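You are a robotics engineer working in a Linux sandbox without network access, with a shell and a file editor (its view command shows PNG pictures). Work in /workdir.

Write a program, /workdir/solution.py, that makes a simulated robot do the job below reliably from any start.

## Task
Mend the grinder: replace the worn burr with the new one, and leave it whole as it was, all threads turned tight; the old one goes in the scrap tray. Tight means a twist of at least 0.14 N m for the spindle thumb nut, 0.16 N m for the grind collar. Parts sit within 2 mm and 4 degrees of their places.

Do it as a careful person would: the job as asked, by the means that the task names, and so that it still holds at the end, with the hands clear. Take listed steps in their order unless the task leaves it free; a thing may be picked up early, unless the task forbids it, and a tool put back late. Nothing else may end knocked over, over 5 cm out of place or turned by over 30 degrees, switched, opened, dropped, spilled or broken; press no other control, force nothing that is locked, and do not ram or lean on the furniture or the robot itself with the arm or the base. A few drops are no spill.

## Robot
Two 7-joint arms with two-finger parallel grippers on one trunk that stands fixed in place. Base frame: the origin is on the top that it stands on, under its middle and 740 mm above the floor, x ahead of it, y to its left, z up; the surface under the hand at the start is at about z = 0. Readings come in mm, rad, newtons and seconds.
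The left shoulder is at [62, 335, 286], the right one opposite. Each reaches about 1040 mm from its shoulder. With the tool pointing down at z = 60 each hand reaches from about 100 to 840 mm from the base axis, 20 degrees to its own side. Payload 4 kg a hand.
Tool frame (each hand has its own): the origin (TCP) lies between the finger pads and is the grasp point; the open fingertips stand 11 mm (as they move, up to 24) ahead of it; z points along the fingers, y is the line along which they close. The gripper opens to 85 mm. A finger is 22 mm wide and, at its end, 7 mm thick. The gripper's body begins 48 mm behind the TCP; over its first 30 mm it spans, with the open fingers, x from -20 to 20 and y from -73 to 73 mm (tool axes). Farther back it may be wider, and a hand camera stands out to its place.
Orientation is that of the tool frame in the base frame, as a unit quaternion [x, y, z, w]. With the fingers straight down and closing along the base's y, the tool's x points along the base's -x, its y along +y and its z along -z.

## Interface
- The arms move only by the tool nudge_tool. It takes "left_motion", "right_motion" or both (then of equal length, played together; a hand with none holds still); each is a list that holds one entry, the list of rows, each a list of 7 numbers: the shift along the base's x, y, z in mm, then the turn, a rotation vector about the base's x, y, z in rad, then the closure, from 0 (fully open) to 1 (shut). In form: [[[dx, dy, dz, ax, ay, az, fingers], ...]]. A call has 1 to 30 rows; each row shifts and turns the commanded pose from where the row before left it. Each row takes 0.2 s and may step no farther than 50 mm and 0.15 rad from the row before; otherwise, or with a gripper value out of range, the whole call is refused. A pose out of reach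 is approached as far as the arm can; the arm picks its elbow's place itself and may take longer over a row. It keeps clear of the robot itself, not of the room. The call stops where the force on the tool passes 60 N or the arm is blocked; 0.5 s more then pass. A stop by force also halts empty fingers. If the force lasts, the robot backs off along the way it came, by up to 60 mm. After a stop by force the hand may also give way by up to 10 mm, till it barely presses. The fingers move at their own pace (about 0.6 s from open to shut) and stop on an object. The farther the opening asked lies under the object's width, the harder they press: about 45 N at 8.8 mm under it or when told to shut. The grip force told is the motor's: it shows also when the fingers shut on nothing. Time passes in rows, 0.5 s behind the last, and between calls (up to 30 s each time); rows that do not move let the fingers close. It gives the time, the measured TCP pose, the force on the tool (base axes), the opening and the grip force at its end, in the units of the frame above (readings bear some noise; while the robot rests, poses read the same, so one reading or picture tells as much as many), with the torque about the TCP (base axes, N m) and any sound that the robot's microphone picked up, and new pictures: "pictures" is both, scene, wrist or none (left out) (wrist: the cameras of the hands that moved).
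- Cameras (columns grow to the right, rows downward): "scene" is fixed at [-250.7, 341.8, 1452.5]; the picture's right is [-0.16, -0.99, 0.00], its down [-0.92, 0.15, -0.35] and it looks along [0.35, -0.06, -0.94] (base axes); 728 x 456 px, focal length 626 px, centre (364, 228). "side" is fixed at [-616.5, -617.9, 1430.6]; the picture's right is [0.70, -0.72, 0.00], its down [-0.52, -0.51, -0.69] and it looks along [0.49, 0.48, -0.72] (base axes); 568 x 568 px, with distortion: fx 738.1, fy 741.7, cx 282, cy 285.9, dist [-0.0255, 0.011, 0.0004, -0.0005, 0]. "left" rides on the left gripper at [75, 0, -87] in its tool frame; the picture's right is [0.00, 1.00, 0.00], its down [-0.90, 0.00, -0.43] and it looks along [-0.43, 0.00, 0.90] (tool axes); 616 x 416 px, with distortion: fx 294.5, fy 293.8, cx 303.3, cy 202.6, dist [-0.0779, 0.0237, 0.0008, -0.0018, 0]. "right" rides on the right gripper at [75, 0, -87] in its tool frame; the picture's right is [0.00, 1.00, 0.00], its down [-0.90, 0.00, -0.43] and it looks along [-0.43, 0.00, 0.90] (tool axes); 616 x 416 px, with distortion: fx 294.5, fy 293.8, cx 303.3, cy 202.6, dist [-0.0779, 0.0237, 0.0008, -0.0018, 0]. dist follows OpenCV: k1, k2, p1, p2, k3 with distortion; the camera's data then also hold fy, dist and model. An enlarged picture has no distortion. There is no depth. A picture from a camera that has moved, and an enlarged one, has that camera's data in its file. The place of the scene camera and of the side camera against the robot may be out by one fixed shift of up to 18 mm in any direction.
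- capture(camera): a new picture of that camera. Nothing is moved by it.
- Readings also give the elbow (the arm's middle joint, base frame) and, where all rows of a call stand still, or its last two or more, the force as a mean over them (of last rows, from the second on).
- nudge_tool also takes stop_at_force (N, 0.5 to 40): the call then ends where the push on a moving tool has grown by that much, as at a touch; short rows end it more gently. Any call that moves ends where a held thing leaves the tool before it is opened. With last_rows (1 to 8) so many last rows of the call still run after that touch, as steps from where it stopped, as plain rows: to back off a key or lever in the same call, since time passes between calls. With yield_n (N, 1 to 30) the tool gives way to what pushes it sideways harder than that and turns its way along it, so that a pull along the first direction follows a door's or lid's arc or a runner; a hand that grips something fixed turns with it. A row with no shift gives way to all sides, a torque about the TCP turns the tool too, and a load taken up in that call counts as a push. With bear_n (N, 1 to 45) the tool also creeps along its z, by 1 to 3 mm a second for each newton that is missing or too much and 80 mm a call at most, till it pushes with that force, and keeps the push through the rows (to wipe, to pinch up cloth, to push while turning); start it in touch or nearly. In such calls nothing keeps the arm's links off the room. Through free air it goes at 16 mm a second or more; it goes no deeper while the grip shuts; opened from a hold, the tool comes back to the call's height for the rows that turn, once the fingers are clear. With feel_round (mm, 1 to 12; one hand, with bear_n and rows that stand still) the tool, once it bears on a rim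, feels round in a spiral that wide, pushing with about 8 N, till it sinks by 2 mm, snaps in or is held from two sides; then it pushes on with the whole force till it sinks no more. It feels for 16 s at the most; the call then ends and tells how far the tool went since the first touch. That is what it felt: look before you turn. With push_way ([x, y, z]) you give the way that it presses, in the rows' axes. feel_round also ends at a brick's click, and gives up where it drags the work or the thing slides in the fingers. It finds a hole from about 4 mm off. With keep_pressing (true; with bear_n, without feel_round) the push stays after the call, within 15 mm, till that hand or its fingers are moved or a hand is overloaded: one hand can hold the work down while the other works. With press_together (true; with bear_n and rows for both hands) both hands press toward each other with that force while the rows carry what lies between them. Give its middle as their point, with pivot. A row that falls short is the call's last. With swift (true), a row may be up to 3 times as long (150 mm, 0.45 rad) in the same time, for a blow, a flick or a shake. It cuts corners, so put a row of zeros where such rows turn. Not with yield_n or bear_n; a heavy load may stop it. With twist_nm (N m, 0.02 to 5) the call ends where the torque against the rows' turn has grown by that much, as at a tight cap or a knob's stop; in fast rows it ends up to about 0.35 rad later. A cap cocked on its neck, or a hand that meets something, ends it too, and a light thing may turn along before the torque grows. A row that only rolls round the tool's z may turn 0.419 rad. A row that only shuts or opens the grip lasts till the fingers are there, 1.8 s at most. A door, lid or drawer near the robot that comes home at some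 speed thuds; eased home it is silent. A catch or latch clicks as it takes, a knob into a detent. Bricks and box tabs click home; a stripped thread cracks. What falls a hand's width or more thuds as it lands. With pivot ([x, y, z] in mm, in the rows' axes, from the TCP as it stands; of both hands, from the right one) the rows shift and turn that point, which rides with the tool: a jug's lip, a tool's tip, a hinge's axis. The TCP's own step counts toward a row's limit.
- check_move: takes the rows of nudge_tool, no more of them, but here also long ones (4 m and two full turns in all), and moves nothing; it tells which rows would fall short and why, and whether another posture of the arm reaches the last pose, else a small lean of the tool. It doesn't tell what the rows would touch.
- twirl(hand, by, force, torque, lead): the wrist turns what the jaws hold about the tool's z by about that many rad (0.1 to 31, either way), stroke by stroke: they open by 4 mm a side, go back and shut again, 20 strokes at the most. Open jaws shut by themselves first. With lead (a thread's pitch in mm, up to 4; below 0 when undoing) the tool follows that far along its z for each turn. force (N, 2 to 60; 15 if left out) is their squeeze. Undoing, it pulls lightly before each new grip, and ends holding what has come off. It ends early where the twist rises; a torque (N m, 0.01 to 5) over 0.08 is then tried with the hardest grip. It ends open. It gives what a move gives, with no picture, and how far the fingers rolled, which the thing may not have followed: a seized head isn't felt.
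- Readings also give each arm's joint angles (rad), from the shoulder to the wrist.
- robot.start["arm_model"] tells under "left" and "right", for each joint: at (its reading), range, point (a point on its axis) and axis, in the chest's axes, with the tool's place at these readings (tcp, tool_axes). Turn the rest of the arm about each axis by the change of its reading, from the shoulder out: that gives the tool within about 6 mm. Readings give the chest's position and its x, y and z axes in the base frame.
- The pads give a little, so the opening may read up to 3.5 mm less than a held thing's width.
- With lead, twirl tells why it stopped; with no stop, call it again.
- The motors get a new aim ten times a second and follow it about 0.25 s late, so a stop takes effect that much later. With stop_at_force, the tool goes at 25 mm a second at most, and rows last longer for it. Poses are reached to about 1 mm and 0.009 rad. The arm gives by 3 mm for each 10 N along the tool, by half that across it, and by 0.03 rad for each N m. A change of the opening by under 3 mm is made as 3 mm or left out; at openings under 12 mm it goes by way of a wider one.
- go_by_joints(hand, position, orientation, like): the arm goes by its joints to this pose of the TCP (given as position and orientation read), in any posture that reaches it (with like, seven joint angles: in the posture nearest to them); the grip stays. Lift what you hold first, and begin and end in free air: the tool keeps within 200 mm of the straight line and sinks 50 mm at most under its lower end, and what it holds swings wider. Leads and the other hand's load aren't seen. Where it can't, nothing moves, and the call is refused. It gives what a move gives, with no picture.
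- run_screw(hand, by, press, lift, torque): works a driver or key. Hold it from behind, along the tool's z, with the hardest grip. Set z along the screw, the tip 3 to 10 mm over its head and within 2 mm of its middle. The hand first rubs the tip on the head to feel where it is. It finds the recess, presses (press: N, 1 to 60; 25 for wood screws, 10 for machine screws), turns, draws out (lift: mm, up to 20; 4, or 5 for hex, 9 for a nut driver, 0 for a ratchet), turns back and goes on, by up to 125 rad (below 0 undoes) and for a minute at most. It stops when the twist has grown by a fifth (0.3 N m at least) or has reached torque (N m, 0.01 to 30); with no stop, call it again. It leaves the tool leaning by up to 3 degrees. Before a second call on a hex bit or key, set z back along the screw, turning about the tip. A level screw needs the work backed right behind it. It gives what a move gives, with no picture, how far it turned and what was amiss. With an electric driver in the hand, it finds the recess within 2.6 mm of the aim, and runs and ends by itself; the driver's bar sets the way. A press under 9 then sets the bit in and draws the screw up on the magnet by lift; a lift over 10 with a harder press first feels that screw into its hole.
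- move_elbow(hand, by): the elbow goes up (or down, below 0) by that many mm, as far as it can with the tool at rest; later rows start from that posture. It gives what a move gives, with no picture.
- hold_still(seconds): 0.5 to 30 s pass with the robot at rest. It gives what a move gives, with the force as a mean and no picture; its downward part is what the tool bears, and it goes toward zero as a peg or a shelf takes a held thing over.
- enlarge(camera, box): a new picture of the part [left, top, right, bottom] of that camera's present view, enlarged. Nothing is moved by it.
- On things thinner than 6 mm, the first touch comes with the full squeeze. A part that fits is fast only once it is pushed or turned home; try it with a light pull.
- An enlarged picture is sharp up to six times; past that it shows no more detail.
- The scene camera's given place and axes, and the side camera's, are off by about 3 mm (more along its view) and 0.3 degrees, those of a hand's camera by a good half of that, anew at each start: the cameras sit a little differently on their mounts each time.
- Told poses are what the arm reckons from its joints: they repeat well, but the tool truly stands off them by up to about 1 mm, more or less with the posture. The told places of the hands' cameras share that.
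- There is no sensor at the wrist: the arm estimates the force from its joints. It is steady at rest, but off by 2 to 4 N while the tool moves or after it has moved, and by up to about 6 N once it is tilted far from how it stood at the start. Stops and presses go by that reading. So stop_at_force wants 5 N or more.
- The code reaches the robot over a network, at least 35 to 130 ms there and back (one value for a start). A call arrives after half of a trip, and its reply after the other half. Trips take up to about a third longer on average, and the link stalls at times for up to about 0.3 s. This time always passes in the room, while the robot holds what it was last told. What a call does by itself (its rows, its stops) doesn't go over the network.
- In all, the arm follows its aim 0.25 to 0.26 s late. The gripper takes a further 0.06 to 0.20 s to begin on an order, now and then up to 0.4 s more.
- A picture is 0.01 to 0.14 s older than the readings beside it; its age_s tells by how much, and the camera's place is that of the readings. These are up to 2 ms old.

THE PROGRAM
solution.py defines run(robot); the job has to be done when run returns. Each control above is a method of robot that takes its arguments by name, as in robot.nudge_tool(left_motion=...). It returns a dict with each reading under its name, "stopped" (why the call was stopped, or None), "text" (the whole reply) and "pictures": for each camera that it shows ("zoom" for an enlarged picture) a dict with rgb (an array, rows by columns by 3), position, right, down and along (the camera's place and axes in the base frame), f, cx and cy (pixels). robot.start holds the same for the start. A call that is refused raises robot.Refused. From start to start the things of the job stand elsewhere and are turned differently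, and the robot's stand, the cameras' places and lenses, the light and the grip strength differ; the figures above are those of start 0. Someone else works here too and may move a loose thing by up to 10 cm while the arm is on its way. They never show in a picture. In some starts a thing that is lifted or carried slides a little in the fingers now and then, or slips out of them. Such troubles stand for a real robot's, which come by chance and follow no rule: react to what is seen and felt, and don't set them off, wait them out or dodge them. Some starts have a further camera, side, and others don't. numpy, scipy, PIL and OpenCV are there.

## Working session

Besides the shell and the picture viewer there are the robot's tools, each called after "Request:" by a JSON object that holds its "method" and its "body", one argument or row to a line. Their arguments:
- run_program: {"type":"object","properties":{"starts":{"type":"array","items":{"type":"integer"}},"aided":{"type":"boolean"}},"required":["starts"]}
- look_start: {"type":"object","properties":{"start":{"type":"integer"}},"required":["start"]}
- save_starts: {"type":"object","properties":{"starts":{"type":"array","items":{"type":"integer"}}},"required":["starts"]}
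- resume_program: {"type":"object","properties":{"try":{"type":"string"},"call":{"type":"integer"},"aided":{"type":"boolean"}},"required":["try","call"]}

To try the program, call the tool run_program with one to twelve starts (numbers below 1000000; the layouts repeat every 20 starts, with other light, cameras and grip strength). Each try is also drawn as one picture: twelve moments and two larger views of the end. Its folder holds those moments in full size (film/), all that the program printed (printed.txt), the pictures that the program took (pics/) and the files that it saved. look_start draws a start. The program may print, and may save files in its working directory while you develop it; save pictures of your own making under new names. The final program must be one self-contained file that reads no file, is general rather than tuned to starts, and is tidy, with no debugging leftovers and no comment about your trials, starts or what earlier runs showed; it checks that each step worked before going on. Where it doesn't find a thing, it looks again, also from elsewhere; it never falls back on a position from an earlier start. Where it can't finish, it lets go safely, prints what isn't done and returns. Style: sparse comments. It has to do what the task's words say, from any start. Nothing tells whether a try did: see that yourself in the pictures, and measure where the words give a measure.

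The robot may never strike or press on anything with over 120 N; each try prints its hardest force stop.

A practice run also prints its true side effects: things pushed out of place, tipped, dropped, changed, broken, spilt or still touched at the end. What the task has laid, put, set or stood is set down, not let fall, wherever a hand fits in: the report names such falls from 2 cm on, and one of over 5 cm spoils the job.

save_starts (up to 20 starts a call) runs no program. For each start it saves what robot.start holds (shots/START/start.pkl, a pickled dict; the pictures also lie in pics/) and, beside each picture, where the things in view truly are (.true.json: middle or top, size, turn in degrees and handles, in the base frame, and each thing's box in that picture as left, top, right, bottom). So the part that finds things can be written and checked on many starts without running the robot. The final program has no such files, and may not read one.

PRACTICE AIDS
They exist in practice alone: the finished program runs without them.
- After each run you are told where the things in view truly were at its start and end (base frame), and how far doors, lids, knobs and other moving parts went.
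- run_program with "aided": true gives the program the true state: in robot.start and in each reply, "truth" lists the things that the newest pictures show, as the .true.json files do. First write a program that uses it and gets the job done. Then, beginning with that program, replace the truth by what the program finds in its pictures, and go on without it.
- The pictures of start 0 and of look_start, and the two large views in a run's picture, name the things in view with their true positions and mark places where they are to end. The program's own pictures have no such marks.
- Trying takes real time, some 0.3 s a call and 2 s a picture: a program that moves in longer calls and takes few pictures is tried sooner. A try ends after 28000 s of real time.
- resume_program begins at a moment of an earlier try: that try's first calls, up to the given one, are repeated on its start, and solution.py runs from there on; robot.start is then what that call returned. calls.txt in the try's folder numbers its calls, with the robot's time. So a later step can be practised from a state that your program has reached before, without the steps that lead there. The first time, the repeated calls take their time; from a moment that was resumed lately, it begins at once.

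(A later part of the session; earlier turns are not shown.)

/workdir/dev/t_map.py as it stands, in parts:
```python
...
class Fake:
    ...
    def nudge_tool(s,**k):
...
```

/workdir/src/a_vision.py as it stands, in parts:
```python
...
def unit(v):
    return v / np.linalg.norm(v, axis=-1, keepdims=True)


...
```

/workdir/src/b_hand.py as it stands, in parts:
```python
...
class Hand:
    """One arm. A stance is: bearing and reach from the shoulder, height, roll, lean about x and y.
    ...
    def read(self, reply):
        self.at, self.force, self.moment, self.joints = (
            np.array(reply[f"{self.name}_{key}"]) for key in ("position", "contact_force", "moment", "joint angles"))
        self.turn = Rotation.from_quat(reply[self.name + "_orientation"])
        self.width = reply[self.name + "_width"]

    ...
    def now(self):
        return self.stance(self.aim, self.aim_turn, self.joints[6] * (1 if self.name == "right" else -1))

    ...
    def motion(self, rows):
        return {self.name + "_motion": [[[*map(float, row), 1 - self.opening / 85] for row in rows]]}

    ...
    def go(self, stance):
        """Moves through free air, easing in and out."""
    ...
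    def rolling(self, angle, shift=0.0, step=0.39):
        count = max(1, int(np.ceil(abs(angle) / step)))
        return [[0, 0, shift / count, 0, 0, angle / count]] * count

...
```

```bash
cd /workdir && ls runs | head -8; ls runs/001*/pics runs/002*/pics | head -60; ls v | head -30; cat dev/util.py dev/mont.py; cat shots/0/pics/000_scene.true.json | head -c 2500
```

```text
002_start11
003_start14
004_start14
005_start14
006_start14
007_start14
008_start14
009_start14
runs/002_start11/pics:
000_left.json
000_left.png
000_right.json
000_right.png
000_scene.json
000_scene.png
000_side.json
000_side.png
001_zoom.json
001_zoom.png
002_zoom.json
002_zoom.png
003_zoom.json
003_zoom.png
004_zoom.json
004_zoom.png
005_zoom.json
005_zoom.png
006_zoom.json
006_zoom.png
007_zoom.json
007_zoom.png
a.png
b.png
m.png
m1.png
scene0.png
scene12.png
scene16.png
scene4.png
scene8.png
top.png
import json,glob,cv2,numpy as np
def load(f):
    f=f[:-4] if f.endswith('.png') else f
    p={k:(np.array(v) if isinstance(v,list) else v) for k,v in json.load(open(f+'.json')).items()}
    p['rgb']=cv2.imread(f+'.png')[...,::-1].copy()
    return p
def pic(run,name): return load(glob.glob('/workdir/runs/%s*/pics/%s*.png'%(run,name))[0])
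def ray(p,u,v):
    K=np.array([[p['f'],0,p['cx']],[0,p.get('fy',p['f']),p['cy']],[0,0,1]])
    x,y=cv2.undistortPoints(np.array([[[u,v]]],float),K,p.get('dist',np.zeros(5)))[0,0]
    d=p['along']+x*p['right']+y*p['down']; return p['position'],d/np.linalg.norm(d)
def tri(rs):
    A=sum(np.eye(3)-np.outer(d,d) for o,d in rs); b=sum((np.eye(3)-np.outer(d,d))@o for o,d in rs)
    return np.linalg.solve(A,b).round(1)
import sys,glob,cv2,numpy as np
run=sorted(glob.glob('/workdir/runs/%03d_*'%int(sys.argv[1])))[0]
pat=sys.argv[2] if len(sys.argv)>2 else '*zoom*'
cols=int(sys.argv[3]) if len(sys.argv)>3 else 2
sc=float(sys.argv[4]) if len(sys.argv)>4 else 1
fs=[]
for p in pat.split(','): fs+=sorted(glob.glob(run+'/pics/'+p+'.png'))
ims=[]
for f in fs:
    im=cv2.imread(f); im=cv2.resize(im,(int(616*sc),int(416*sc)),interpolation=cv2.INTER_AREA)
    cv2.putText(im,f.split('/')[-1][:-4],(5,18),0,.6,(0,255,255),2); ims.append(im)
while len(ims)%cols: ims.append(ims[0]*0)
cv2.imwrite('/workdir/v/m.png',np.vstack([np.hstack(ims[i:i+cols]) for i in range(0,len(ims),cols)]))
print(len(fs))
{"time_s": 0.0, "things": [{"name": "new burr", "centre": [86.0, -58.0, 11.0], "size": [32.0, 32.0, 22.0], "yaw": 42.0, "tilt": 0, "foot_top_z": [0.0, 22.0], "box": [507, 284, 520, 298]}, {"name": "amber bean hopper", "centre": [212.0, 174.0, 179.0], "size": [58.0, 58.0, 56.0], "yaw": -78.0, "tilt": 0, "foot_top_z": [151.0, 207.0], "box": [397, 229, 425, 247]}, {"name": "timber hopper lid", "centre": [212.0, 174.0, 215.0], "size": [59.0, 59.0, 28.0], "yaw": -78.0, "tilt": 0, "foot_top_z": [201.0, 229.0], "box": [398, 213, 426, 240]}, {"name": "grind collar", "centre": [212.0, 174.0, 139.0], "size": [59.0, 59.0, 36.0], "yaw": -78.0, "tilt": 0, "foot_top_z": [121.0, 157.0], "box": [396, 232, 424, 253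]}, {"name": "decaf scrap", "top": [268.0, 15.0, 4.0], "size": [124.0, 94.0], "yaw": 2.0}, {"name": "grinder leaflet", "centre": [352.0, 534.0, 133.0], "size": [420.0, 193.0, 265.0], "yaw": -91.0, "tilt": 0, "foot_top_z": [0.0, 265.0], "box": [130, 147, 322, 274]}, {"name": "scrap tray", "centre": [268.0, 15.0, 13.0], "size": [130.0, 100.0, 25.0], "yaw": 2.0, "tilt": 0, "foot_top_z": [0.0, 25.0], "box": [441, 195, 493, 253]}, {"name": "decaf grinder body", "centre": [190.0, 170.0, 79.0], "size": [120.0, 185.0, 158.0], "yaw": -78.0, "tilt": 0, "foot_top_z": [0.0, 158.0], "box": [376, 225, 448, 308]}]}ls: cannot access 'runs/001*/pics': No such file or directory
```

```bash
cd /workdir && python3 dev/mont.py 2 '*zoom*' 3 1
```

```text
7
```

View /workdir/v/m.png

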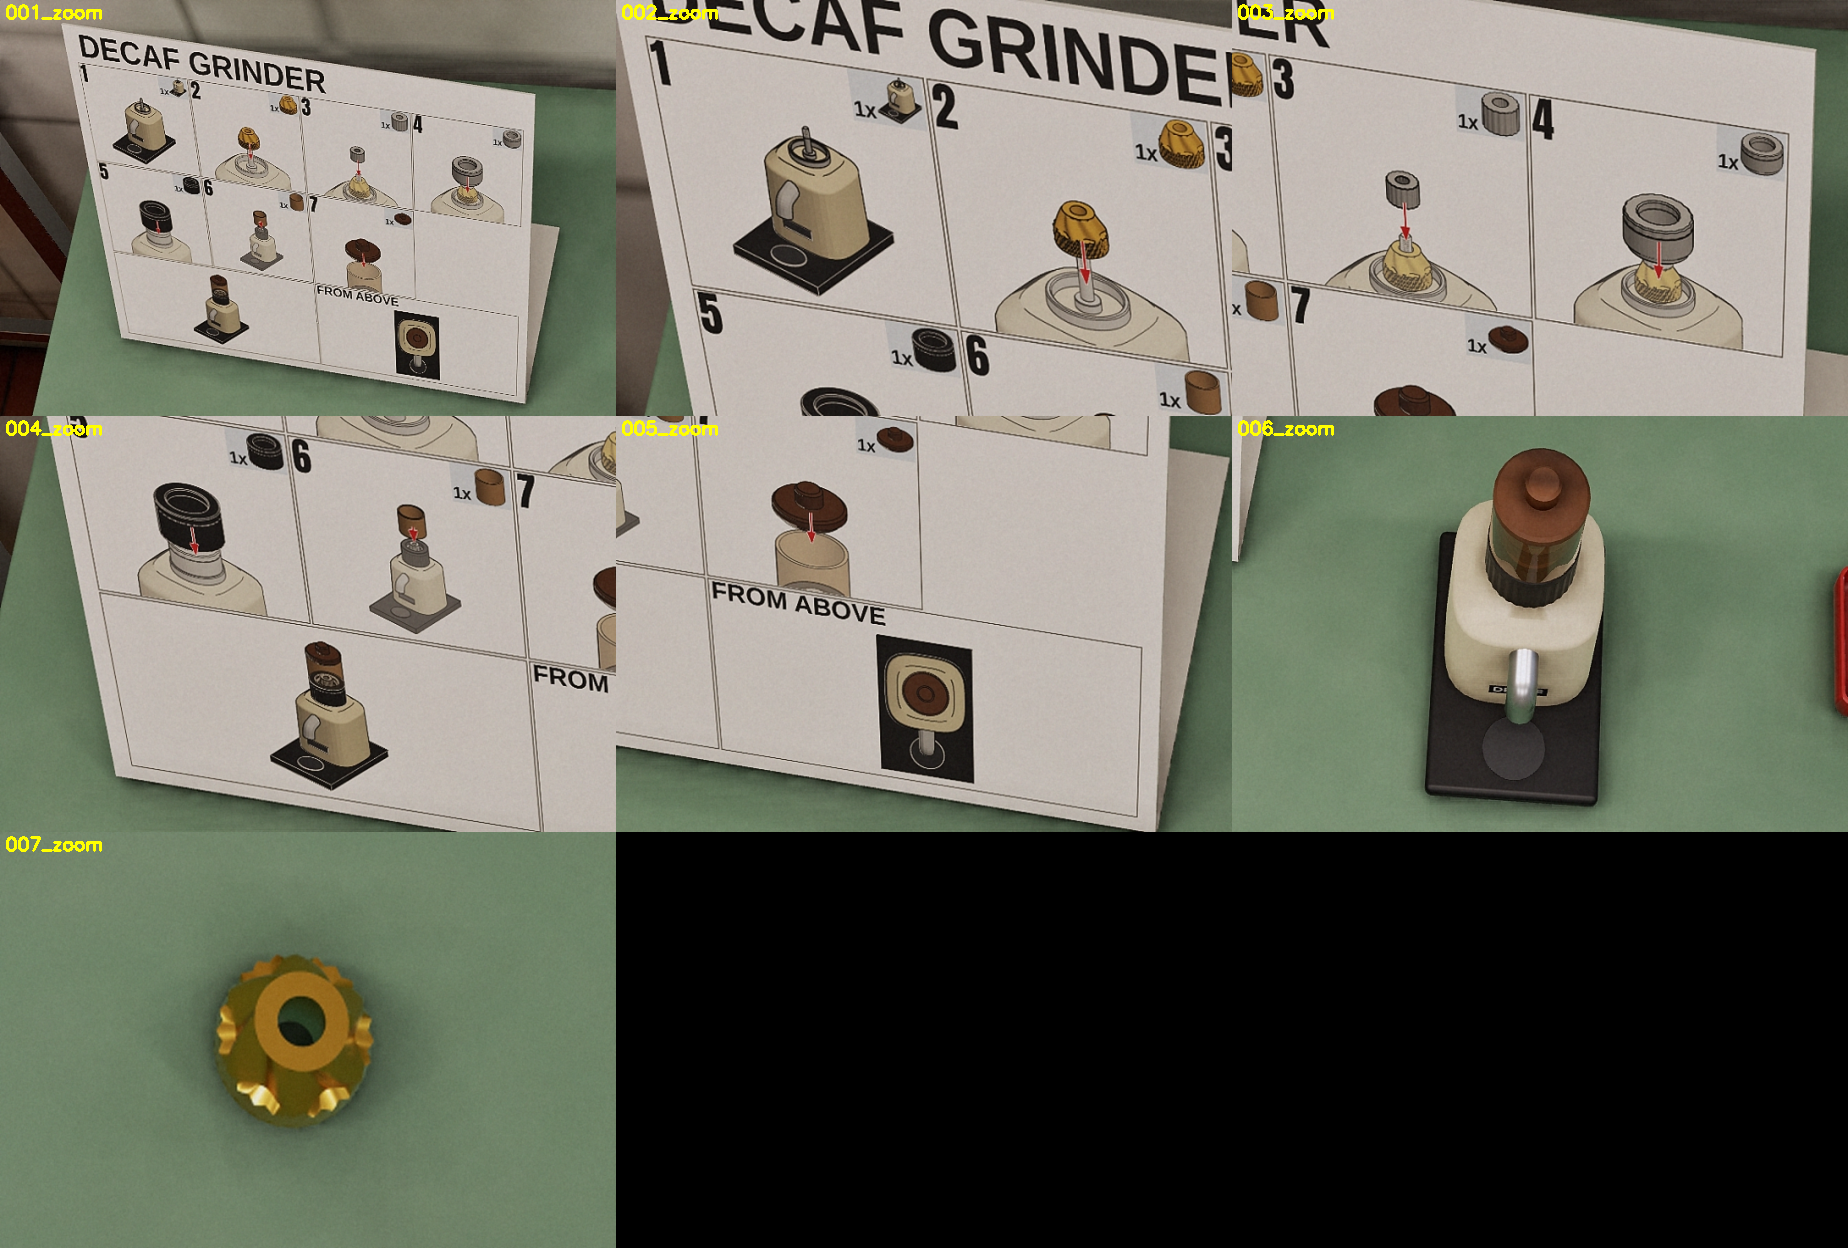

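```bash
cd /workdir && for f in runs/017*/printed.txt runs/018*/printed.txt; do echo $f; awk '/> put_on|> set_down/{n=$2" "$3" "$4} /stop_at_force.: 6/{match($0,/-> \[[^]]*\]/); a=substr($0,RSTART,RLENGTH); match($0,/F \[[^]]*\]/); print "   ",n,a,substr($0,RSTART,RLENGTH)}' $f; done 2>/dev/null | head -120
```

```text
runs/017_start34/printed.txt
    set_down (lid [344. -> [344.6, 3.8, 39.0] F [-0.2, -0.7, 1.1]
    set_down (hopper [440. -> [440.0, -72.0, 47.9] F [-0.1, -1.6, 1.6]
    set_down (collar [112. -> [112.7, 187.9, 27.2] F [-0.2, -0.7, 2.3]
runs/018_start40/printed.txt
    set_down (lid [380. -> [380.0, 136.0, 38.7] F [0.0, 2.1, 1.3]
    set_down (hopper [416. -> [416.2, -67.5, 48.5] F [1.0, 1.1, 1.1]
    set_down (collar [ -> [0.0, 216.4, 26.8] F [1.2, 2.2, 0.0]
runs/018_start41/printed.txt
    set_down (lid [252. -> [251.8, 64.0, 38.4] F [0.2, 0.3, 2.2]
    set_down (hopper [368. -> [368.7, 96.0, 49.3] F [0.1, -0.4, 1.4]
    set_down (collar [412. -> [412.2, -20.1, 25.8] F [-0.3, 0.8, 1.4]
    set_down (ring [ -> [24.7, 198.9, 31.1] F [-0.7, 0.2, -1.7]
runs/018_start42/printed.txt
    set_down (lid [424. -> [424.1, -84.3, 39.6] F [1.2, -1.8, 0.8]
    set_down (hopper [316. -> [315.2, -7.8, 49.8] F [1.5, -1.3, 1.8]
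    set_down (collar [128. -> [128.3, 180.2, 26.2] F [1.4, -2.7, 0.4]
    set_down (ring [244. -> [243.7, 252.5, 31.2] F [1.7, -0.9, -1.1]
    set_down (nut [508. -> [508.4, 4.3, 26.3] F [0.1, -1.7, 0.7]
    set_down (worn burr -> [217.9, -101.2, 30.4] F [1.3, -0.8, 0.6]
    put_on (new burr -> [328.6, 124.5, 152.7] F [1.3, -0.2, 2.1]
    put_on (nut new -> [328.6, 124.5, 182.0] F [0.2, -1.2, 0.9]
runs/018_start43/printed.txt
    set_down (lid [196. -> [196.1, 96.4, 39.3] F [-0.7, 2.3, -0.1]
    set_down (hopper [308. -> [308.8, 108.1, 49.0] F [0.0, 1.2, -0.7]
    set_down (collar [420. -> [420.1, 64.6, 25.8] F [0.8, 0.9, 0.7]
    set_down (ring [432. -> [432.1, -56.2, 31.0] F [-1.1, 0.6, -2.1]
    set_down (nut [ -> [73.4, 208.8, 26.8] F [0.6, 1.6, -0.1]
runs/018_start44/printed.txt
    set_down (lid [476. -> [476.7, -79.9, 38.5] F [-1.3, -0.6, -0.7]
    set_down (hopper [ -> [480.0, -200.1, 48.9] F [-0.7, 1.1, -1.8]
    set_down (collar [164. -> [164.1, 144.6, 26.3] F [0.1, -0.2, 0.6]
    set_down (ring [312. -> [312.0, 180.0, 31.5] F [-0.3, 0.4, -0.6]
    set_down (nut [488. -> [488.5, 24.1, 26.8] F [-0.6, -0.5, -0.7]
    set_down (worn burr -> [313.1, -155.6, 30.5] F [-1.1, 0.0, 0.4]
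    put_on (new burr -> [342.5, 27.8, 152.7] F [-1.6, -0.4, 0.5]
    put_on (nut new -> [343.4, 28.6, 183.1] F [-0.6, -0.1, -0.6]
    put_on (ring nut) -> [343.8, 28.7, 154.8] F [-0.7, 0.1, 0.1]
    put_on (collar ring) -> [343.0, 28.4, 152.5] F [0.6, -0.3, -0.9]
    set_down (hopper [168. -> [168.2, 144.2, 49.4] F [-1.3, -0.3, 0.8]
    put_on (hopper collar) -> [342.6, 27.4, 200.4] F [-0.5, -0.9, 0.7]
    put_on (lid hopper) -> [343.0, 28.0, 240.0] F [-0.3, 0.2, 0.3]
runs/018_start45/printed.txt
runs/018_start46/printed.txt
    set_down (lid [172. -> [172.3, 136.4, 39.1] F [-0.1, 0.8, 0.6]
    set_down (hopper [244. -> [244.5, 64.1, 48.9] F [1.2, 1.3, 1.0]
    set_down (collar [ -> [452.2, -128.1, 25.8] F [-0.8, 0.7, -0.3]
    set_down (ring [176. -> [176.0, 256.4, 30.8] F [-1.6, 1.1, -0.7]
    set_down (nut [248. -> [247.9, -56.5, 26.4] F [0.5, 0.1, -0.7]
runs/018_start47/printed.txt
    set_down (lid [404. -> [403.9, -56.0, 39.4] F [0.2, -0.2, -0.1]
    set_down (hopper [432. -> [431.9, 59.8, 49.3] F [-1.1, -0.3, -0.5]
    set_down (collar [292. -> [292.3, -80.1, 26.4] F [-0.8, 0.7, -1.0]
    set_down (ring [228. -> [228.2, 207.7, 31.0] F [-1.2, 0.7, 0.0]
    set_down (nut [116. -> [116.2, 184.4, 26.6] F [-0.8, -0.1, -0.7]
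    set_down (worn burr -> [281.9, -229.4, 30.5] F [-0.6, 0.5, -0.3]
runs/018_start48/printed.txt
    set_down (lid [404. -> [404.4, -55.8, 39.2] F [-2.6, -1.2, -0.4]
    set_down (hopper [284. -> [284.2, -83.4, 49.2] F [-1.5, -1.7, -1.4]
    set_down (collar [116. -> [115.7, 187.9, 26.1] F [-2.4, -2.2, 0.6]
    set_down (ring [ -> [463.9, -159.8, 31.4] F [-2.6, -0.6, -0.2]
    set_down (nut [428. -> [427.9, 47.9, 26.3] F [-0.7, -0.2, -1.0]
runs/018_start49/printed.txt
    set_down (lid [220. -> [220.0, 32.2, 39.1] F [-0.1, 0.6, 0.5]
    set_down (hopper [144. -> [143.7, 163.9, 48.7] F [1.0, -0.2, -0.5]
    set_down (collar [464. -> [464.5, -23.6, 26.0] F [0.2, -0.2, 0.1]
    set_down (ring [ -> [455.8, -143.5, 30.9] F [0.7, 1.2, -0.8]
    set_down (nut [352. -> [352.4, 55.9, 27.1] F [-0.8, 0.4, 1.6]
runs/018_start51/printed.txt
    set_down (lid [ -> [496.3, -252.2, 38.3] F [0.2, -0.2, -0.6]
    set_down (hopper [412. -> [412.4, -64.2, 49.6] F [-1.6, 1.5, 0.4]
    set_down (collar [ -> [404.4, -180.0, 26.0] F [0.1, 1.0, -1.3]
    set_down (ring [356. -> [356.2, 44.2, 31.3] F [0.3, -0.6, -0.9]
    set_down (nut [ -> [616.4, -255.5, 26.8] F [-1.4, 0.3, 1.0]
    set_down (worn burr -> [261.2, -86.1, 30.2] F [-0.7, -0.5, 1.8]
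    put_on (new burr -> [550.5, -102.5, 152.5] F [-0.8, -1.9, 3.9]
    put_on (nut new -> [550.7, -102.3, 182.8] F [-0.4, 0.1, 0.3]
    set_down (ring [356. -> [356.3, 44.1, 31.4] F [0.6, 1.3, -0.7]
    put_on (ring nut) -> [550.8, -102.7, 154.8] F [0.4, -0.3, 3.7]
    put_on (collar ring) -> [549.8, -103.1, 152.7] F [3.4, -0.7, -6.3]
    set_down (hopper [412. -> [412.2, -68.0, 49.2] F [-1.3, 1.8, 0.3]
    put_on (hopper collar) -> [550.2, -102.7, 200.8] F [0.9, 0.7, 1.8]
runs/018_start52/printed.txt
    set_down (lid [300. -> [300.2, 56.7, 39.3] F [-1.1, 1.6, -0.9]
    set_down (hopper [264. -> [264.4, 164.8, 49.0] F [-1.0, 3.4, 1.2]
```

```bash
cd /workdir && sed -n '/STEP 8/,/STEP 9/p' runs/018_start44/printed.txt | cut -c1-230 | head -50; sed -n '/STEP 10/,/STEP 11/p' runs/018_start44/printed.txt | cut -c1-230 | tail -62
```

```text
STEP 8 fit the nut call 247 t 361.5 cpu 10.6
  > pick_up (nut)
    #248 t362.7 r n1 d[0. 0. 0.] a0.00 o34  -> [315.4, -7.7, 219.7] w 33.9 g 0.0 F [-0.6, 1.1, -1.1] Mz -0.07 q7 -0.525 
    #249 check every row is in reach
  < choose_roll (nut [488.5  24.1   0. ] [-0.64  0.   -0.32  0.32 -0.64  0.64 -0.96  0.96 -1.28  1.28 -1.6   1.6  -1 = -0.64
    #250 t365.2 r n8 d[128.2  28.6   0. ] a-0.85 o34  -> [443.7, 21.5, 219.3] w 33.9 g 0.0 F [-2.1, -0.9, -1.7] Mz -0.12 q7 -1.059 
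    #251 t366.7 r n4 d[  -0.    -0.  -132.9] a-0.00 o34  -> [443.0, 21.1, 86.2] w 33.9 g 0.1 F [-0.6, -1.0, 0.1] Mz 0.02 q7 -1.169 
    #252 t366.7 enlarge {'camera': 'right', 'box': [208, 61, 395, 187]}
  < find_face (nut [488.5  24.1  15. ] 22) = ([489.07  24.37  15.52] [0. 0. 1.] 0.99)
  < measure (nut [488.5  24.1   0. ] -0.64) = ([488.98  24.36   0.  ] 0.52)
  > grasp (nut -0.64)
    #253 t368.1 r n3 d[45.5  3.   0. ] a0.00 o34  -> [488.8, 24.3, 86.3] w 33.9 g 0.1 F [-1.4, 0.6, -1.5] Mz -0.01 q7 -1.068 
    #254 t369.0 r n2 d[  0.    0.  -41.8] a0.00 o34  -> [488.9, 24.3, 44.4] w 33.9 g 0.1 F [0.1, -1.3, 1.1] Mz 0.23 q7 -1.105 
    #255 t370.4 r n4 d[  0.    0.  -17.9] a0.00 o34 {'stop_at_force': 9} -> [489.3, 24.9, 27.3] w 33.9 g 0.0 F [-1.2, 0.3, 1.2] Mz 0.04 q7 -1.112 
    #256 t371.5 r n1 d[0. 0. 0.] a0.00 o6  -> [489.3, 24.9, 27.5] w 19.5 g 37.8 F [-0.6, -0.4, 0.5] Mz 0.04 q7 -1.105 
        TRUTH nut [489.0, 25.0, 8.0] 0 -153.0
  > put_on (nut new burr)
    #257 t371.5 enlarge {'camera': 'right', 'box': [238, 220, 367, 307]}
  < find_face (nut [489.3  24.9  15.5] 8) = ([488.51  24.95  13.94] [0. 0. 1.] 0.93)
  < in_hand (nut) = [ 0.37 -0.06 12.  ]
    #258 t374.0 r n8 d[  0.   0. 193.] a-0.00 o6  -> [488.5, 24.8, 221.0] w 19.5 g 38.0 F [-0.5, -0.5, -1.8] Mz -0.05 q7 -0.97 
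        TRUTH nut [488.0, 25.0, 201.0] 0 -153.0
    #259 t376.1 r n8 d[-173.5  -31.5   -0.2] a0.85 o6  -> [315.9, -6.9, 219.6] w 19.5 g 37.7 F [1.2, 0.1, -1.2] Mz -0.12 q7 -0.52 
        TRUTH nut [315.0, -8.0, 200.0] 0 -104.0
    #260 t376.1 enlarge {'camera': 'right', 'box': [220, 72, 382, 181]}
  < find_face (new burr [342.89  28.53 148.  ] 12) = ([342.63  28.2  145.81] [0. 0. 1.] 0.98)
  < measure (new burr [342.89  28.53 126.  ] 0) = ([342.87  28.51 126.  ] 123.81)
    #261 t376.1 enlarge {'camera': 'right', 'box': [238, 220, 367, 307]}
  < find_face (nut [315.9  -6.9 207.6] 8) = ([315.05  -7.28 206.23] [0. 0. 1.] 0.96)
  < in_hand (nut) = [ 0.17 -0.45 12.  ]
    #262 t377.7 r n3 d[27.6 35.9  0. ] a0.00 o6  -> [343.4, 29.1, 220.0] w 19.5 g 37.9 F [-1.4, -0.7, -0.8] Mz -0.15 q7 -0.504 
        TRUTH nut [343.0, 28.0, 200.0] 0 -104.0
    #263 t378.9 r n3 d[ -0.   -0.  -31.9] a-0.00 o6  -> [342.9, 29.2, 188.3] w 19.5 g 37.5 F [0.3, -0.2, -0.4] Mz 0.17 q7 -0.536 
        TRUTH nut [343.0, 29.0, 168.0] 0 -104.0
    #264 t380.3 r n6 d[  0.   0. -16.] a0.00 o6 {'stop_at_force': 6} -> [343.4, 28.6, 183.1] w 19.5 g 36.7 F [-0.6, -0.1, -0.6] Mz 0.08 q7 -0.538 ["stopped in row 5 (right hand): the force on the tool changed by as much as was ask
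        TRUTH nut [343.0, 28.0, 163.0] 0 -104.0
  > screw_on (nut)
    #265 t382.0 r n4 d[ 0.   0.  -0.8] a-1.55 o6 {'twist_nm': 0.3} -> [343.4, 27.7, 182.6] w 19.5 g 38.0 F [-1.5, -2.8, -0.9] Mz 0.01 q7 -1.429 
    #266 t382.9 r n1 d[0. 0. 0.] a0.00 o30  -> [343.4, 29.7, 182.2] w 30.3 g 0.0 F [-1.1, -0.2, -0.3] Mz 0.14 q7 -1.433 
    #267 t386.2 r n9 d[-0.2 -0.3  0.5] a3.10 o30  -> [343.4, 28.3, 182.7] w 30.3 g 0.1 F [-0.8, -0.3, 0.4] Mz -0.04 q7 0.728 
    #268 t387.3 r n1 d[0. 0. 0.] a0.00 o6  -> [342.9, 27.9, 182.8] w 19.5 g 38.0 F [-2.4, -2.1, 0.5] Mz -0.03 q7 0.728 
    #269 t390.0 r n8 d[ 0.   0.  -1.1] a-3.10 o6 {'twist_nm': 0.3} -> [342.5, 28.0, 182.0] w 19.5 g 37.8 F [-2.8, -4.8, -0.4] Mz 0.07 q7 -1.049 
        TRUTH nut [343.0, 28.0, 162.0] 0 -13.0
    #270 t391.8 r n1 d[0. 0. 0.] a0.00 o30  -> [342.7, 28.2, 182.1] w 30.3 g 0.1 F [0.1, 1.1, -0.7] Mz 0.08 q7 -1.059 
    #271 t394.8 r n9 d[0.  0.  0.5] a3.10 o30  -> [343.5, 28.7, 182.3] w 30.3 g 0.0 F [-1.2, -0.3, -0.5] Mz 0.16 q7 0.745 
    #272 t395.9 r n1 d[0. 0. 0.] a0.00 o6  -> [342.9, 28.3, 182.3] w 19.5 g 37.5 F [-1.4, -2.2, -0.3] Mz 0.15 q7 0.745 
    #273 t398.6 r n8 d[ 0.   0.  -1.1] a-3.10 o6 {'twist_nm': 0.3} -> [343.1, 27.8, 181.4] w 19.5 g 38.2 F [-1.4, -5.5, -1.3] Mz 0.07 q7 -1.025 
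        TRUTH nut [343.0, 28.0, 161.0] 0 167.0
    #274 t400.4 r n1 d[0. 0. 0.] a0.00 o30  -> [343.1, 28.1, 181.6] w 30.3 g 0.0 F [0.0, 0.1, -0.9] Mz 0.01 q7 -1.033 
    #275 t403.3 r n9 d[0.  0.  0.5] a3.10 o30  -> [343.5, 29.0, 182.1] w 30.3 g 0.0 F [-0.7, -0.2, -0.6] Mz 0.01 q7 0.766 
        TRUTH collar [343.0, 28.0, 143.0] 0 159.0
    #426 t590.3 r n1 d[0. 0. 0.] a0.00 o69  -> [343.1, 28.1, 152.1] w 69.3 g 0.0 F [-1.2, -0.5, -0.2] Mz 0.07 q7 -1.51 
    #427 t593.5 r n9 d[ 0.  -0.1  0.5] a3.10 o69  -> [343.0, 28.1, 151.8] w 69.3 g 0.2 F [-0.8, -0.8, -0.3] Mz -0.02 q7 0.763 
    #428 t594.5 r n1 d[0. 0. 0.] a0.00 o45  -> [342.9, 28.1, 152.1] w 59.1 g 38.2 F [-0.7, -1.0, 0.0] Mz -0.01 q7 0.761 
    #429 t598.2 r n16 d[ 0.   0.  -1.2] a-3.10 o45 {'twist_nm': 0.3} -> [342.8, 28.1, 151.3] w 59.1 g 38.1 F [-1.9, -1.1, 3.4] Mz -0.13 q7 -1.836 
    #430 t599.2 r n1 d[0. 0. 0.] a0.00 o69  -> [342.6, 28.2, 149.9] w 69.3 g 0.2 F [-1.4, 0.7, 0.8] Mz -0.03 q7 -1.852 
    #431 t602.6 r n9 d[0.  0.  0.5] a3.10 o69  -> [343.3, 27.8, 151.3] w 69.3 g 0.0 F [0.3, -0.9, -0.5] Mz -0.05 q7 0.602 
    #432 t603.7 r n1 d[0. 0. 0.] a0.00 o45  -> [343.1, 27.7, 151.5] w 59.1 g 38.0 F [-0.3, -1.8, -0.2] Mz -0.01 q7 0.602 
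    #433 t607.5 r n16 d[ 0.   0.  -1.2] a-3.10 o45 {'twist_nm': 0.3} -> [342.4, 28.3, 150.7] w 59.1 g 37.7 F [-2.6, 0.3, 2.2] Mz -0.02 q7 -2.142 
        TRUTH collar [343.0, 28.0, 142.0] 0 163.0
    #434 t608.4 r n1 d[0. 0. 0.] a0.00 o69  -> [343.1, 27.6, 149.6] w 69.3 g 0.0 F [-0.3, -1.3, 0.0] Mz 0.02 q7 -2.142 
    #435 t612.0 r n9 d[0.  0.  0.5] a3.10 o69  -> [343.1, 27.9, 149.9] w 69.3 g 0.1 F [0.2, 0.4, -0.1] Mz 0.11 q7 0.59 
    #436 t613.1 r n1 d[0. 0. 0.] a0.00 o45  -> [343.0, 27.7, 150.1] w 59.1 g 37.9 F [-0.5, -1.2, 0.5] Mz 0.12 q7 0.592 
    #437 t616.9 r n16 d[ 0.   0.  -1.2] a-3.10 o45 {'twist_nm': 0.3} -> [342.4, 28.3, 149.3] w 59.1 g 37.7 F [-2.1, 0.9, 2.6] Mz -0.05 q7 -2.161 
        TRUTH collar [343.0, 28.0, 141.0] 0 -15.0
    #438 t617.9 r n1 d[0. 0. 0.] a0.00 o69  -> [343.4, 27.7, 148.1] w 69.6 g 0.0 F [0.0, 0.3, 0.5] Mz -0.01 q7 -2.161 
    #439 t621.5 r n9 d[0.  0.  0.5] a3.10 o69  -> [343.2, 28.2, 148.5] w 69.6 g 0.0 F [-1.6, 0.5, -1.0] Mz 0.03 q7 0.585 
    #440 t622.6 r n1 d[0. 0. 0.] a0.00 o45  -> [343.1, 28.0, 148.8] w 59.1 g 37.7 F [-2.6, -0.6, -0.6] Mz 0.08 q7 0.585 
    #441 t626.4 r n16 d[ 0.   0.  -1.2] a-3.10 o45 {'twist_nm': 0.3} -> [342.8, 28.1, 147.9] w 59.1 g 37.9 F [-2.1, -1.6, 1.6] Mz 0.08 q7 -2.189 
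        TRUTH collar [343.0, 28.0, 140.0] 0 167.0
    #442 t627.3 r n1 d[0. 0. 0.] a0.00 o69  -> [342.9, 28.2, 147.1] w 69.6 g 0.0 F [-1.3, 0.2, -0.6] Mz -0.04 q7 -2.19 
    #443 t630.9 r n9 d[0.  0.  0.5] a3.10 o69  -> [343.0, 28.0, 147.3] w 69.6 g 0.0 F [-1.0, -0.3, -1.8] Mz -0.07 q7 0.576 
    #444 t631.9 r n1 d[0. 0. 0.] a0.00 o45  -> [343.0, 27.9, 147.5] w 59.1 g 37.6 F [-1.5, -0.5, -1.3] Mz -0.05 q7 0.576 
    #445 t636.0 r n16 d[ 0.   0.  -1.2] a-3.10 o45 {'twist_nm': 0.3} -> [342.5, 28.2, 146.6] w 59.1 g 38.1 F [-0.3, -0.7, -0.9] Mz -0.01 q7 -2.217 
    #446 t637.0 r n1 d[0. 0. 0.] a0.00 o69  -> [342.5, 28.2, 146.6] w 69.6 g 0.1 F [-0.2, -1.0, -0.9] Mz -0.02 q7 -2.217 
    #447 t640.6 r n9 d[0.  0.  0.5] a3.10 o69  -> [342.6, 28.1, 146.8] w 69.6 g 0.2 F [-0.2, -0.5, -0.8] Mz -0.08 q7 0.562 
    #448 t641.5 r n1 d[0. 0. 0.] a0.00 o45  -> [342.7, 28.1, 146.9] w 59.1 g 38.0 F [-0.1, -0.6, -0.3] Mz -0.07 q7 0.562 
    #449 t644.1 r n16 d[ 0.   0.  -1.2] a-3.10 o45 {'twist_nm': 0.3} -> [342.6, 28.1, 146.4] w 59.1 g 38.2 F [-0.4, 2.3, -0.5] Mz -0.17 q7 -1.0 ['stopped in row 10 (right hand): the torque grew by the amount asked; the commanded p
        TRUTH collar [343.0, 28.0, 139.0] 0 -108.0
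    #450 t645.0 r n1 d[0. 0. 0.] a0.00 o69  -> [342.7, 28.0, 146.3] w 69.3 g 0.0 F [0.3, -0.9, -1.5] Mz 0.0 q7 -0.997 
    #451 t646.5 r n3 d[0.6 0.  1.6] a0.74 o69  -> [343.4, 28.0, 148.1] w 69.3 g 0.1 F [-0.4, 0.8, -1.0] Mz -0.02 q7 -0.328 
    #452 t647.2 r n1 d[0. 0. 0.] a-0.04 o69  -> [343.6, 28.0, 148.2] w 69.3 g 0.0 F [-0.9, -0.2, -1.0] Mz 0.12 q7 -0.367 
    #453 t648.0 r n1 d[0. 0. 0.] a-0.04 o69  -> [343.6, 28.0, 148.3] w 69.3 g 0.1 F [-1.1, -0.9, -1.0] Mz -0.02 q7 -0.398 
    #454 t648.7 r n1 d[0. 0. 0.] a-0.04 o69  -> [343.5, 28.1, 148.1] w 69.3 g 0.1 F [-1.2, -0.1, -0.3] Mz -0.03 q7 -0.435 
    #455 t649.5 r n1 d[0. 0. 0.] a-0.04 o69  -> [343.4, 28.1, 147.9] w 69.3 g 0.1 F [-0.9, -0.3, -0.1] Mz 0.02 q7 -0.471 
    #456 t650.2 r n1 d[0. 0. 0.] a-0.04 o69  -> [343.4, 28.3, 148.1] w 69.3 g 0.0 F [0.1, 0.4, -0.4] Mz 0.08 q7 -0.515 
    #457 t651.0 r n1 d[0. 0. 0.] a-0.04 o69  -> [343.1, 28.1, 147.6] w 69.3 g 0.0 F [-1.8, -0.5, -0.2] Mz -0.04 q7 -0.55 
    #458 t651.7 r n1 d[0. 0. 0.] a-0.04 o69  -> [343.1, 27.9, 148.1] w 69.3 g 0.1 F [-0.9, 0.2, -1.0] Mz -0.01 q7 -0.586 
    #459 t652.5 r n1 d[0. 0. 0.] a-0.04 o69  -> [343.1, 28.2, 148.2] w 69.3 g 0.1 F [-0.8, 1.2, -0.6] Mz -0.05 q7 -0.621 
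  < twists (8) = (0.12 -0.02 -0.03 0.02 0.08 -0.04 -0.01 -0.05)
    #460 t653.6 r n1 d[0. 0. 0.] a0.00 o45  -> [342.8, 28.3, 148.4] w 59.1 g 37.7 F [-1.4, 1.4, -0.1] Mz -0.01 q7 -0.621 
    #461 t654.4 r n1 d[0. 0. 0.] a-0.04 o45  -> [342.8, 28.3, 148.4] w 59.1 g 37.7 F [-0.1, 1.6, -0.4] Mz 0.25 q7 -0.646 
    #462 t655.1 r n1 d[0. 0. 0.] a-0.04 o45  -> [342.8, 28.3, 148.4] w 59.1 g 37.1 F [-1.4, 1.8, 0.4] Mz 0.03 q7 -0.695 
    #463 t655.8 r n1 d[0. 0. 0.] a-0.04 o45  -> [342.8, 28.3, 148.4] w 59.1 g 37.8 F [-1.7, 1.1, 0.3] Mz 0.11 q7 -0.733 
  < twists (3) = (0.25 0.03 0.11)
    #464 t656.6 r n1 d[0. 0. 0.] a-0.04 o45  -> [342.8, 28.3, 148.4] w 59.1 g 37.6 F [-0.6, 0.6, 0.5] Mz -0.06 q7 -0.768 
    #465 t657.3 r n1 d[0. 0. 0.] a-0.04 o45  -> [342.8, 28.3, 148.4] w 59.1 g 37.8 F [-2.3, 1.7, -0.8] Mz -0.11 q7 -0.803 
    #466 t658.1 r n1 d[0. 0. 0.] a-0.04 o45  -> [342.5, 27.8, 148.4] w 59.1 g 37.8 F [-1.9, -0.8, 0.1] Mz 0.6 q7 -0.824 
  < twists (3) = (-0.06 -0.11 0.60)
    #467 t658.8 r n1 d[0. 0. 0.] a-0.04 o45  -> [343.3, 28.9, 148.5] w 58.8 g 37.8 F [-2.5, 1.5, 0.4] Mz 0.46 q7 -0.864 
    #468 t659.6 r n1 d[0. 0. 0.] a-0.04 o45  -> [342.8, 28.0, 148.7] w 58.5 g 37.8 F [-2.4, -0.7, 1.3] Mz 0.54 q7 -0.904 
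    #469 t660.3 r n1 d[0. 0. 0.] a-0.04 o45  -> [343.3, 28.5, 148.6] w 58.5 g 37.8 F [-3.0, -0.1, 2.3] Mz 0.89 q7 -0.935 
  < twists (3) = (0.46 0.54 0.89)
  < tighten (collar 148.03) = True
    #470 t661.5 r n1 d[0. 0. 0.] a0.00 o76  -> [343.8, 28.3, 148.2] w 76.8 g 0.0 F [-1.6, -0.3, -1.7] Mz -0.04 q7 -0.955 
    #471 t662.6 r n3 d[ 0. -0. 49.] a0.00 o76  -> [343.6, 27.5, 197.3] w 76.8 g 0.1 F [-1.0, 0.6, -0.6] Mz -0.18 q7 -0.908 
    #472 t663.6 r n2 d[ 0.  0. 32.] a0.00 o76  -> [343.4, 27.5, 229.7] w 76.8 g 0.1 F [-0.7, -0.2, -2.6] Mz -0.02 q7 -0.869 
    #473 t664.8 r n2 d[-27.6 -35.4  -0.1] a0.08 o76  -> [315.7, -7.6, 228.8] w 76.8 g 0.0 F [0.0, -0.7, -1.1] Mz 0.0 q7 -0.874 
    #474 t664.8 enlarge {'camera': 'right', 'box': [185, 46, 420, 205]}
  < find_face (collar [343.18  28.1  157.  ] 12) = ([343.14  28.05 157.27] [0. 0. 1.] 0.88)
  < measure (collar [343.18  28.1  121.  ] 0) = ([343.11  28.01 121.  ] 121.27)
STEP 11 fit the hopper call 474 t 664.8 cpu 15.5
```

```bash
cd /workdir && cat > solution.py <<'E'
import numpy as np
def run(robot):
    def show(r,tag):
        ex=[l for l in r['text'].split('\n') if not l.startswith(('left_','right_','chest','t:','truth'))]
        tr=[(t['centre'],t['yaw']) for t in r.get('truth',[]) if t['name']=='grind collar']
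        print(tag,r['t'],r['right_position'],'w',r['right_width'],'Mz',r['right_moment'][2],'el',r['right_elbow'],'q',r['right_joint angles'],[e[:120] for e in ex],tr)
    for i in range(24):
        r=robot.nudge_tool(right_motion=[[[0,0,0,0,0,-0.04,1.0]]]); show(r,'turn')
    r=robot.nudge_tool(right_motion=[[[0,0,0,0,0,0,1-70/85]]]); show(r,'open')
    r=robot.move_elbow(hand='right',by=200); show(r,'elbow')
    r=robot.move_elbow(hand='right',by=200); show(r,'elbow')
    for k in range(3):
      for a in (0.39,-0.39):
        r=robot.nudge_tool(right_motion=[[[0,0,0,0,0,a,1-70/85]]*(8)]); show(r,'roll')
    r=robot.enlarge(camera='right',box=[100,100,400,300]); print(list(r))
E
```

```text
(no output)
```

Request:
{"method": "resume_program", "body": {
  "try": "018_start44",
  "call": 469,
  "aided": true
}}

```text
start 44: the program ran to its end; ended at 703 s after 34 calls; force stops 0; side effects: none; picture: runs/019_start44/film.png
truly, at the start (base frame, mm): new burr middle [96.0, -75.0, 11.0], turned 89.0 degrees; amber bean hopper middle [343.0, 28.0, 179.0], turned -99.0 degrees; timber hopper lid middle [343.0, 28.0, 215.0], turned -99.0 degrees; grind collar middle [343.0, 28.0, 139.0], turned -99.0 degrees; decaf scrap top [313.0, -157.0, 4.0], turned -30.0 degrees; decaf grinder body middle [321.0, 31.0, 79.0], turned -99.0 degrees
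truly, at the end (base frame, mm): new burr middle [343.0, 28.0, 137.0], turned 58.0 degrees; outer burr ring middle [343.0, 27.0, 137.0], turned -99.0 degrees; amber bean hopper middle [480.0, -200.0, 28.0], turned -133.0 degrees; timber hopper lid middle [477.0, -80.0, 14.0], turned -120.0 degrees; spindle thumb nut middle [343.0, 28.0, 156.0], turned -123.0 degrees; grind collar middle [343.0, 28.0, 139.0], turned -119.0 degrees; worn burr middle [314.0, -155.0, 15.0], turned -115.0 degrees; decaf scrap top [313.0, -157.0, 4.0], turned -30.0 degrees; decaf grinder body middle [321.0, 31.0, 79.0], turned -99.0 degrees; scrap tray middle [313.0, -157.0, 13.0], turned -30.0 degrees; grinder leaflet middle [645.0, 279.0, 133.0], turned -105.0 degrees
1.279, 1.688, 0.922, 1.269, -1.747] ["right joints allow a turn about the tool's z of: [3.142, -5.061]"] [([343.0, 28.0, 139.0], -119.0)]
turn 678.8 [343.6, 28.0, 148.1] w 59.1 Mz 0.78 el [383.0, -271.0, 549.0] q [0.211, 0.911, -1.269, 1.688, 0.913, 1.26, -1.784] ["right joints allow a turn about the tool's z of: [2.967, -5.061]"] [([343.0, 28.0, 139.0], -119.0)]
open 679.9 [343.5, 28.0, 148.0] w 70.5 Mz 0.03 el [382.2, -270.1, 549.9] q [0.213, 0.908, -1.264, 1.688, 0.909, 1.257, -1.803] ["right joints allow a turn about the tool's z of: [2.967, -5.061]"] [([343.0, 28.0, 139.0], -119.0)]
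elbow 682.4 [343.6, 28.1, 148.2] w 70.5 Mz -0.08 el [240.1, -202.9, 644.0] q [0.642, 0.557, -0.382, 1.703, 0.246, 0.93, -1.237] ['right hand out of reach, approached as far as the arm can: row 1'] [([343.0, 28.0, 139.0], -119.0)]
elbow 683.6 [343.4, 28.1, 148.0] w 70.5 Mz 0.13 el [211.2, -183.1, 650.1] q [0.796, 0.527, -0.148, 1.71, 0.093, 0.909, -1.1] ['right hand out of reach, approached as far as the arm can: row 1'] [([343.0, 28.0, 139.0], -119.0)]
roll 686.9 [343.5, 28.2, 147.7] w 70.5 Mz -0.1 el [409.0, -276.0, 514.1] q [0.185, 1.012, -1.408, 1.688, 1.021, 1.367, 1.234] ["right joints allow a turn about the tool's z of: [6.109, -1.92]"] [([343.0, 28.0, 139.0], -119.0)]
roll 689.6 [342.6, 28.7, 147.7] w 70.5 Mz -0.01 el [89.0, -70.1, 616.0] q [1.489, 0.658, 0.93, 1.74, -0.604, 1.052, -0.469] ["right joints allow a turn about the tool's z of: [2.967, -5.061]"] [([343.0, 28.0, 139.0], -119.0)]
roll 693.0 [342.7, 27.7, 147.3] w 70.5 Mz 0.01 el [409.0, -274.1, 514.9] q [0.19, 1.011, -1.403, 1.686, 1.018, 1.37, 1.232] ["right joints allow a turn about the tool's z of: [6.109, -1.92]"] [([343.0, 28.0, 139.0], -119.0)]
roll 696.4 [343.8, 28.0, 147.6] w 70.5 Mz -0.03 el [91.1, -71.0, 616.1] q [1.482, 0.658, 0.925, 1.738, -0.597, 1.054, -0.464] ["right joints allow a turn about the tool's z of: [2.967, -5.061]"] [([343.0, 28.0, 139.0], -119.0)]
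roll 699.9 [343.1, 28.3, 147.8] w 70.5 Mz 0.11 el [407.9, -273.9, 516.1] q [0.188, 1.009, -1.405, 1.689, 1.021, 1.365, 1.23] ["right joints allow a turn about the tool's z of: [6.109, -1.92]"] [([343.0, 28.0, 139.0], -119.0)]
roll 703.3 [343.7, 27.5, 148.0] w 70.5 Mz 0.01 el [91.0, -70.9, 615.9] q [1.482, 0.656, 0.925, 1.74, -0.597, 1.054, -0.464] ["right joints allow a turn about the tool's z of: [2.967, -5.061]"] [([343.0, 28.0, 139.0], -119.0)]
['stopped', 'text', '1.99 times; it has an f, cx and cy of its own', 'truth', 'pictures']
```

```bash
cd /workdir && cut -c1-75 runs/019_start44/printed.txt | head -26; grep -o "\[(\[.*" runs/019_start44/printed.txt | uniq -c; grep -il "crack\|sound" runs/019_start44/*.txt
```

```text
turn 661.1 [343.4, 29.1, 148.7] w 58.5 Mz 1.15 el [416.0, -274.2, 504.0] q 
turn 661.8 [342.8, 28.2, 148.6] w 58.8 Mz 0.99 el [413.9, -275.1, 507.0] q 
turn 662.5 [342.8, 27.9, 148.4] w 59.1 Mz 0.91 el [411.8, -275.0, 509.9] q 
turn 663.4 [343.1, 28.1, 148.3] w 59.1 Mz 0.75 el [411.2, -274.9, 512.1] q 
turn 664.1 [343.1, 28.1, 148.3] w 59.1 Mz 0.6 el [409.1, -275.0, 514.9] q [
turn 664.9 [342.5, 27.7, 148.3] w 59.1 Mz 0.56 el [407.0, -274.0, 517.9] q 
turn 665.6 [343.2, 28.4, 148.3] w 59.1 Mz 0.63 el [407.9, -275.1, 515.0] q 
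turn 666.4 [343.2, 28.4, 148.2] w 58.8 Mz 0.44 el [405.8, -274.0, 517.9] q 
turn 667.1 [343.1, 28.3, 148.3] w 58.8 Mz 0.59 el [405.0, -274.0, 521.1] q 
turn 668.0 [343.2, 28.4, 148.3] w 58.8 Mz 1.05 el [404.0, -274.1, 522.9] q 
turn 668.7 [342.9, 28.2, 148.2] w 58.5 Mz 1.23 el [401.9, -273.9, 525.0] q 
turn 669.4 [342.0, 27.7, 148.3] w 58.8 Mz 1.03 el [400.0, -273.0, 528.2] q 
turn 670.2 [342.9, 28.3, 148.3] w 59.1 Mz 0.75 el [398.0, -273.0, 530.1] q 
turn 670.9 [343.4, 28.4, 148.2] w 59.1 Mz 0.72 el [399.0, -273.1, 528.0] q 
turn 671.7 [343.3, 28.4, 148.2] w 59.1 Mz 0.5 el [397.1, -272.9, 531.0] q [
turn 672.4 [343.2, 28.3, 148.2] w 59.1 Mz 0.5 el [395.0, -273.0, 533.7] q [
turn 673.2 [343.1, 28.3, 148.2] w 58.8 Mz 0.45 el [393.9, -273.0, 535.9] q 
turn 673.9 [342.2, 28.1, 148.2] w 58.8 Mz 0.56 el [392.1, -271.9, 539.0] q 
turn 674.7 [342.9, 28.1, 148.3] w 58.8 Mz 0.82 el [390.0, -272.0, 539.9] q 
turn 675.7 [343.7, 28.2, 148.2] w 58.8 Mz 0.97 el [388.9, -270.8, 542.0] q 
turn 676.4 [343.2, 28.1, 148.1] w 58.8 Mz 1.07 el [388.9, -271.1, 541.0] q 
turn 677.2 [343.4, 28.1, 148.1] w 59.1 Mz 1.15 el [387.1, -270.9, 544.1] q 
turn 677.9 [343.0, 27.9, 148.2] w 59.1 Mz 0.84 el [385.1, -269.8, 546.2] q 
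turn 678.8 [343.6, 28.0, 148.1] w 59.1 Mz 0.78 el [383.0, -271.0, 549.0] q 
open 679.9 [343.5, 28.0, 148.0] w 70.5 Mz 0.03 el [382.2, -270.1, 549.9] q 
elbow 682.4 [343.6, 28.1, 148.2] w 70.5 Mz -0.08 el [240.1, -202.9, 644.0] 
     33 [([343.0, 28.0, 139.0], -119.0)]
```

```bash
cd /workdir && cat src/a_vision.py src/b_hand.py > solution.py && cat >> solution.py <<'E'

def run(robot):
    h=Hand(robot,'right')
    def el(tag,r=None):
        r=r or robot.nudge_tool(**h.motion([[0]*6]))
        h.read(r)
        u=unit(h.at[:2]-h.shoulder); e=np.array(r['right_elbow'])[:2]-h.shoulder
        print(tag,r['t'],'off',round(u[0]*e[1]-u[1]*e[0]),'q7',r['right_joint angles'][6],'roll',round(h.now()[3],2))
    el('start')
    h.go(np.array([0.3,450,300,0,0,0])); el('go')
    h.go(np.array([0.3,450,150,0,0,0])); el('down')
    for step in (0.1,0.15,0.2,0.25):
        el('elbow',robot.move_elbow(hand='right',by=200))
        for a in (1.55,-3.1,3.1,-1.55):
            rows=h.rolling(a,0,step)
            for i in range(0,len(rows),30):
                r=robot.nudge_tool(**h.motion(rows[i:i+30]))
            h.aim_turn=Rotation.from_rotvec([0,0,a])*h.aim_turn
            el(f'step {step}',r)
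E
```

```text
(no output)
```

Request:
{"method": "run_program", "body": {
  "starts": [44]
}}

```text
start 44: the program ran to its end; ended at 72 s after 27 calls; force stops 0; side effects: none; picture: runs/020_start44/film.png
truly, at the start (base frame, mm): new burr middle [96.0, -75.0, 11.0], turned 89.0 degrees; amber bean hopper middle [343.0, 28.0, 179.0], turned -99.0 degrees; timber hopper lid middle [343.0, 28.0, 215.0], turned -99.0 degrees; grind collar middle [343.0, 28.0, 139.0], turned -99.0 degrees; decaf scrap top [313.0, -157.0, 4.0], turned -30.0 degrees; decaf grinder body middle [321.0, 31.0, 79.0], turned -99.0 degrees
truly, at the end (base frame, mm): new burr middle [96.0, -75.0, 11.0], turned 89.0 degrees; amber bean hopper middle [343.0, 28.0, 179.0], turned -99.0 degrees; timber hopper lid middle [343.0, 28.0, 215.0], turned -99.0 degrees; grind collar middle [343.0, 28.0, 139.0], turned -99.0 degrees; decaf scrap top [313.0, -157.0, 4.0], turned -30.0 degrees; scrap tray middle [313.0, -157.0, 13.0], turned -30.0 degrees; decaf grinder body middle [321.0, 31.0, 79.0], turned -99.0 degrees
start 0.8 off 0 q7 2.621 roll 2.6
go 6.5 off 34 q7 0.138 roll 0.0
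down 8.8 off 40 q7 0.192 roll 0.0
elbow 9.6 off 40 q7 0.192 roll 0.0
step 0.1 13.4 off -17 q7 1.513 roll 1.55
step 0.1 20.6 off 104 q7 -1.115 roll -1.55
step 0.1 28.1 off -17 q7 1.522 roll 1.55
step 0.1 31.9 off 40 q7 0.197 roll 0.0
elbow 32.7 off 40 q7 0.199 roll 0.0
step 0.15 35.5 off -16 q7 1.513 roll 1.55
step 0.15 40.2 off 103 q7 -1.124 roll -1.55
step 0.15 45.0 off -17 q7 1.52 roll 1.55
step 0.15 47.7 off 40 q7 0.188 roll 0.0
elbow 48.5 off 40 q7 0.192 roll 0.0
step 0.2 50.7 off -15 q7 1.515 roll 1.55
step 0.2 54.4 off 103 q7 -1.122 roll -1.55
step 0.2 58.2 off -16 q7 1.515 roll 1.55
step 0.2 60.3 off 40 q7 0.195 roll 0.0
elbow 61.2 off 40 q7 0.199 roll 0.0
step 0.25 63.1 off -16 q7 1.522 roll 1.55
step 0.25 66.4 off 113 q7 -1.082 roll -1.55
step 0.25 69.6 off -45 q7 1.398 roll 1.55
step 0.25 71.6 off 11 q7 0.063 roll 0.0
```

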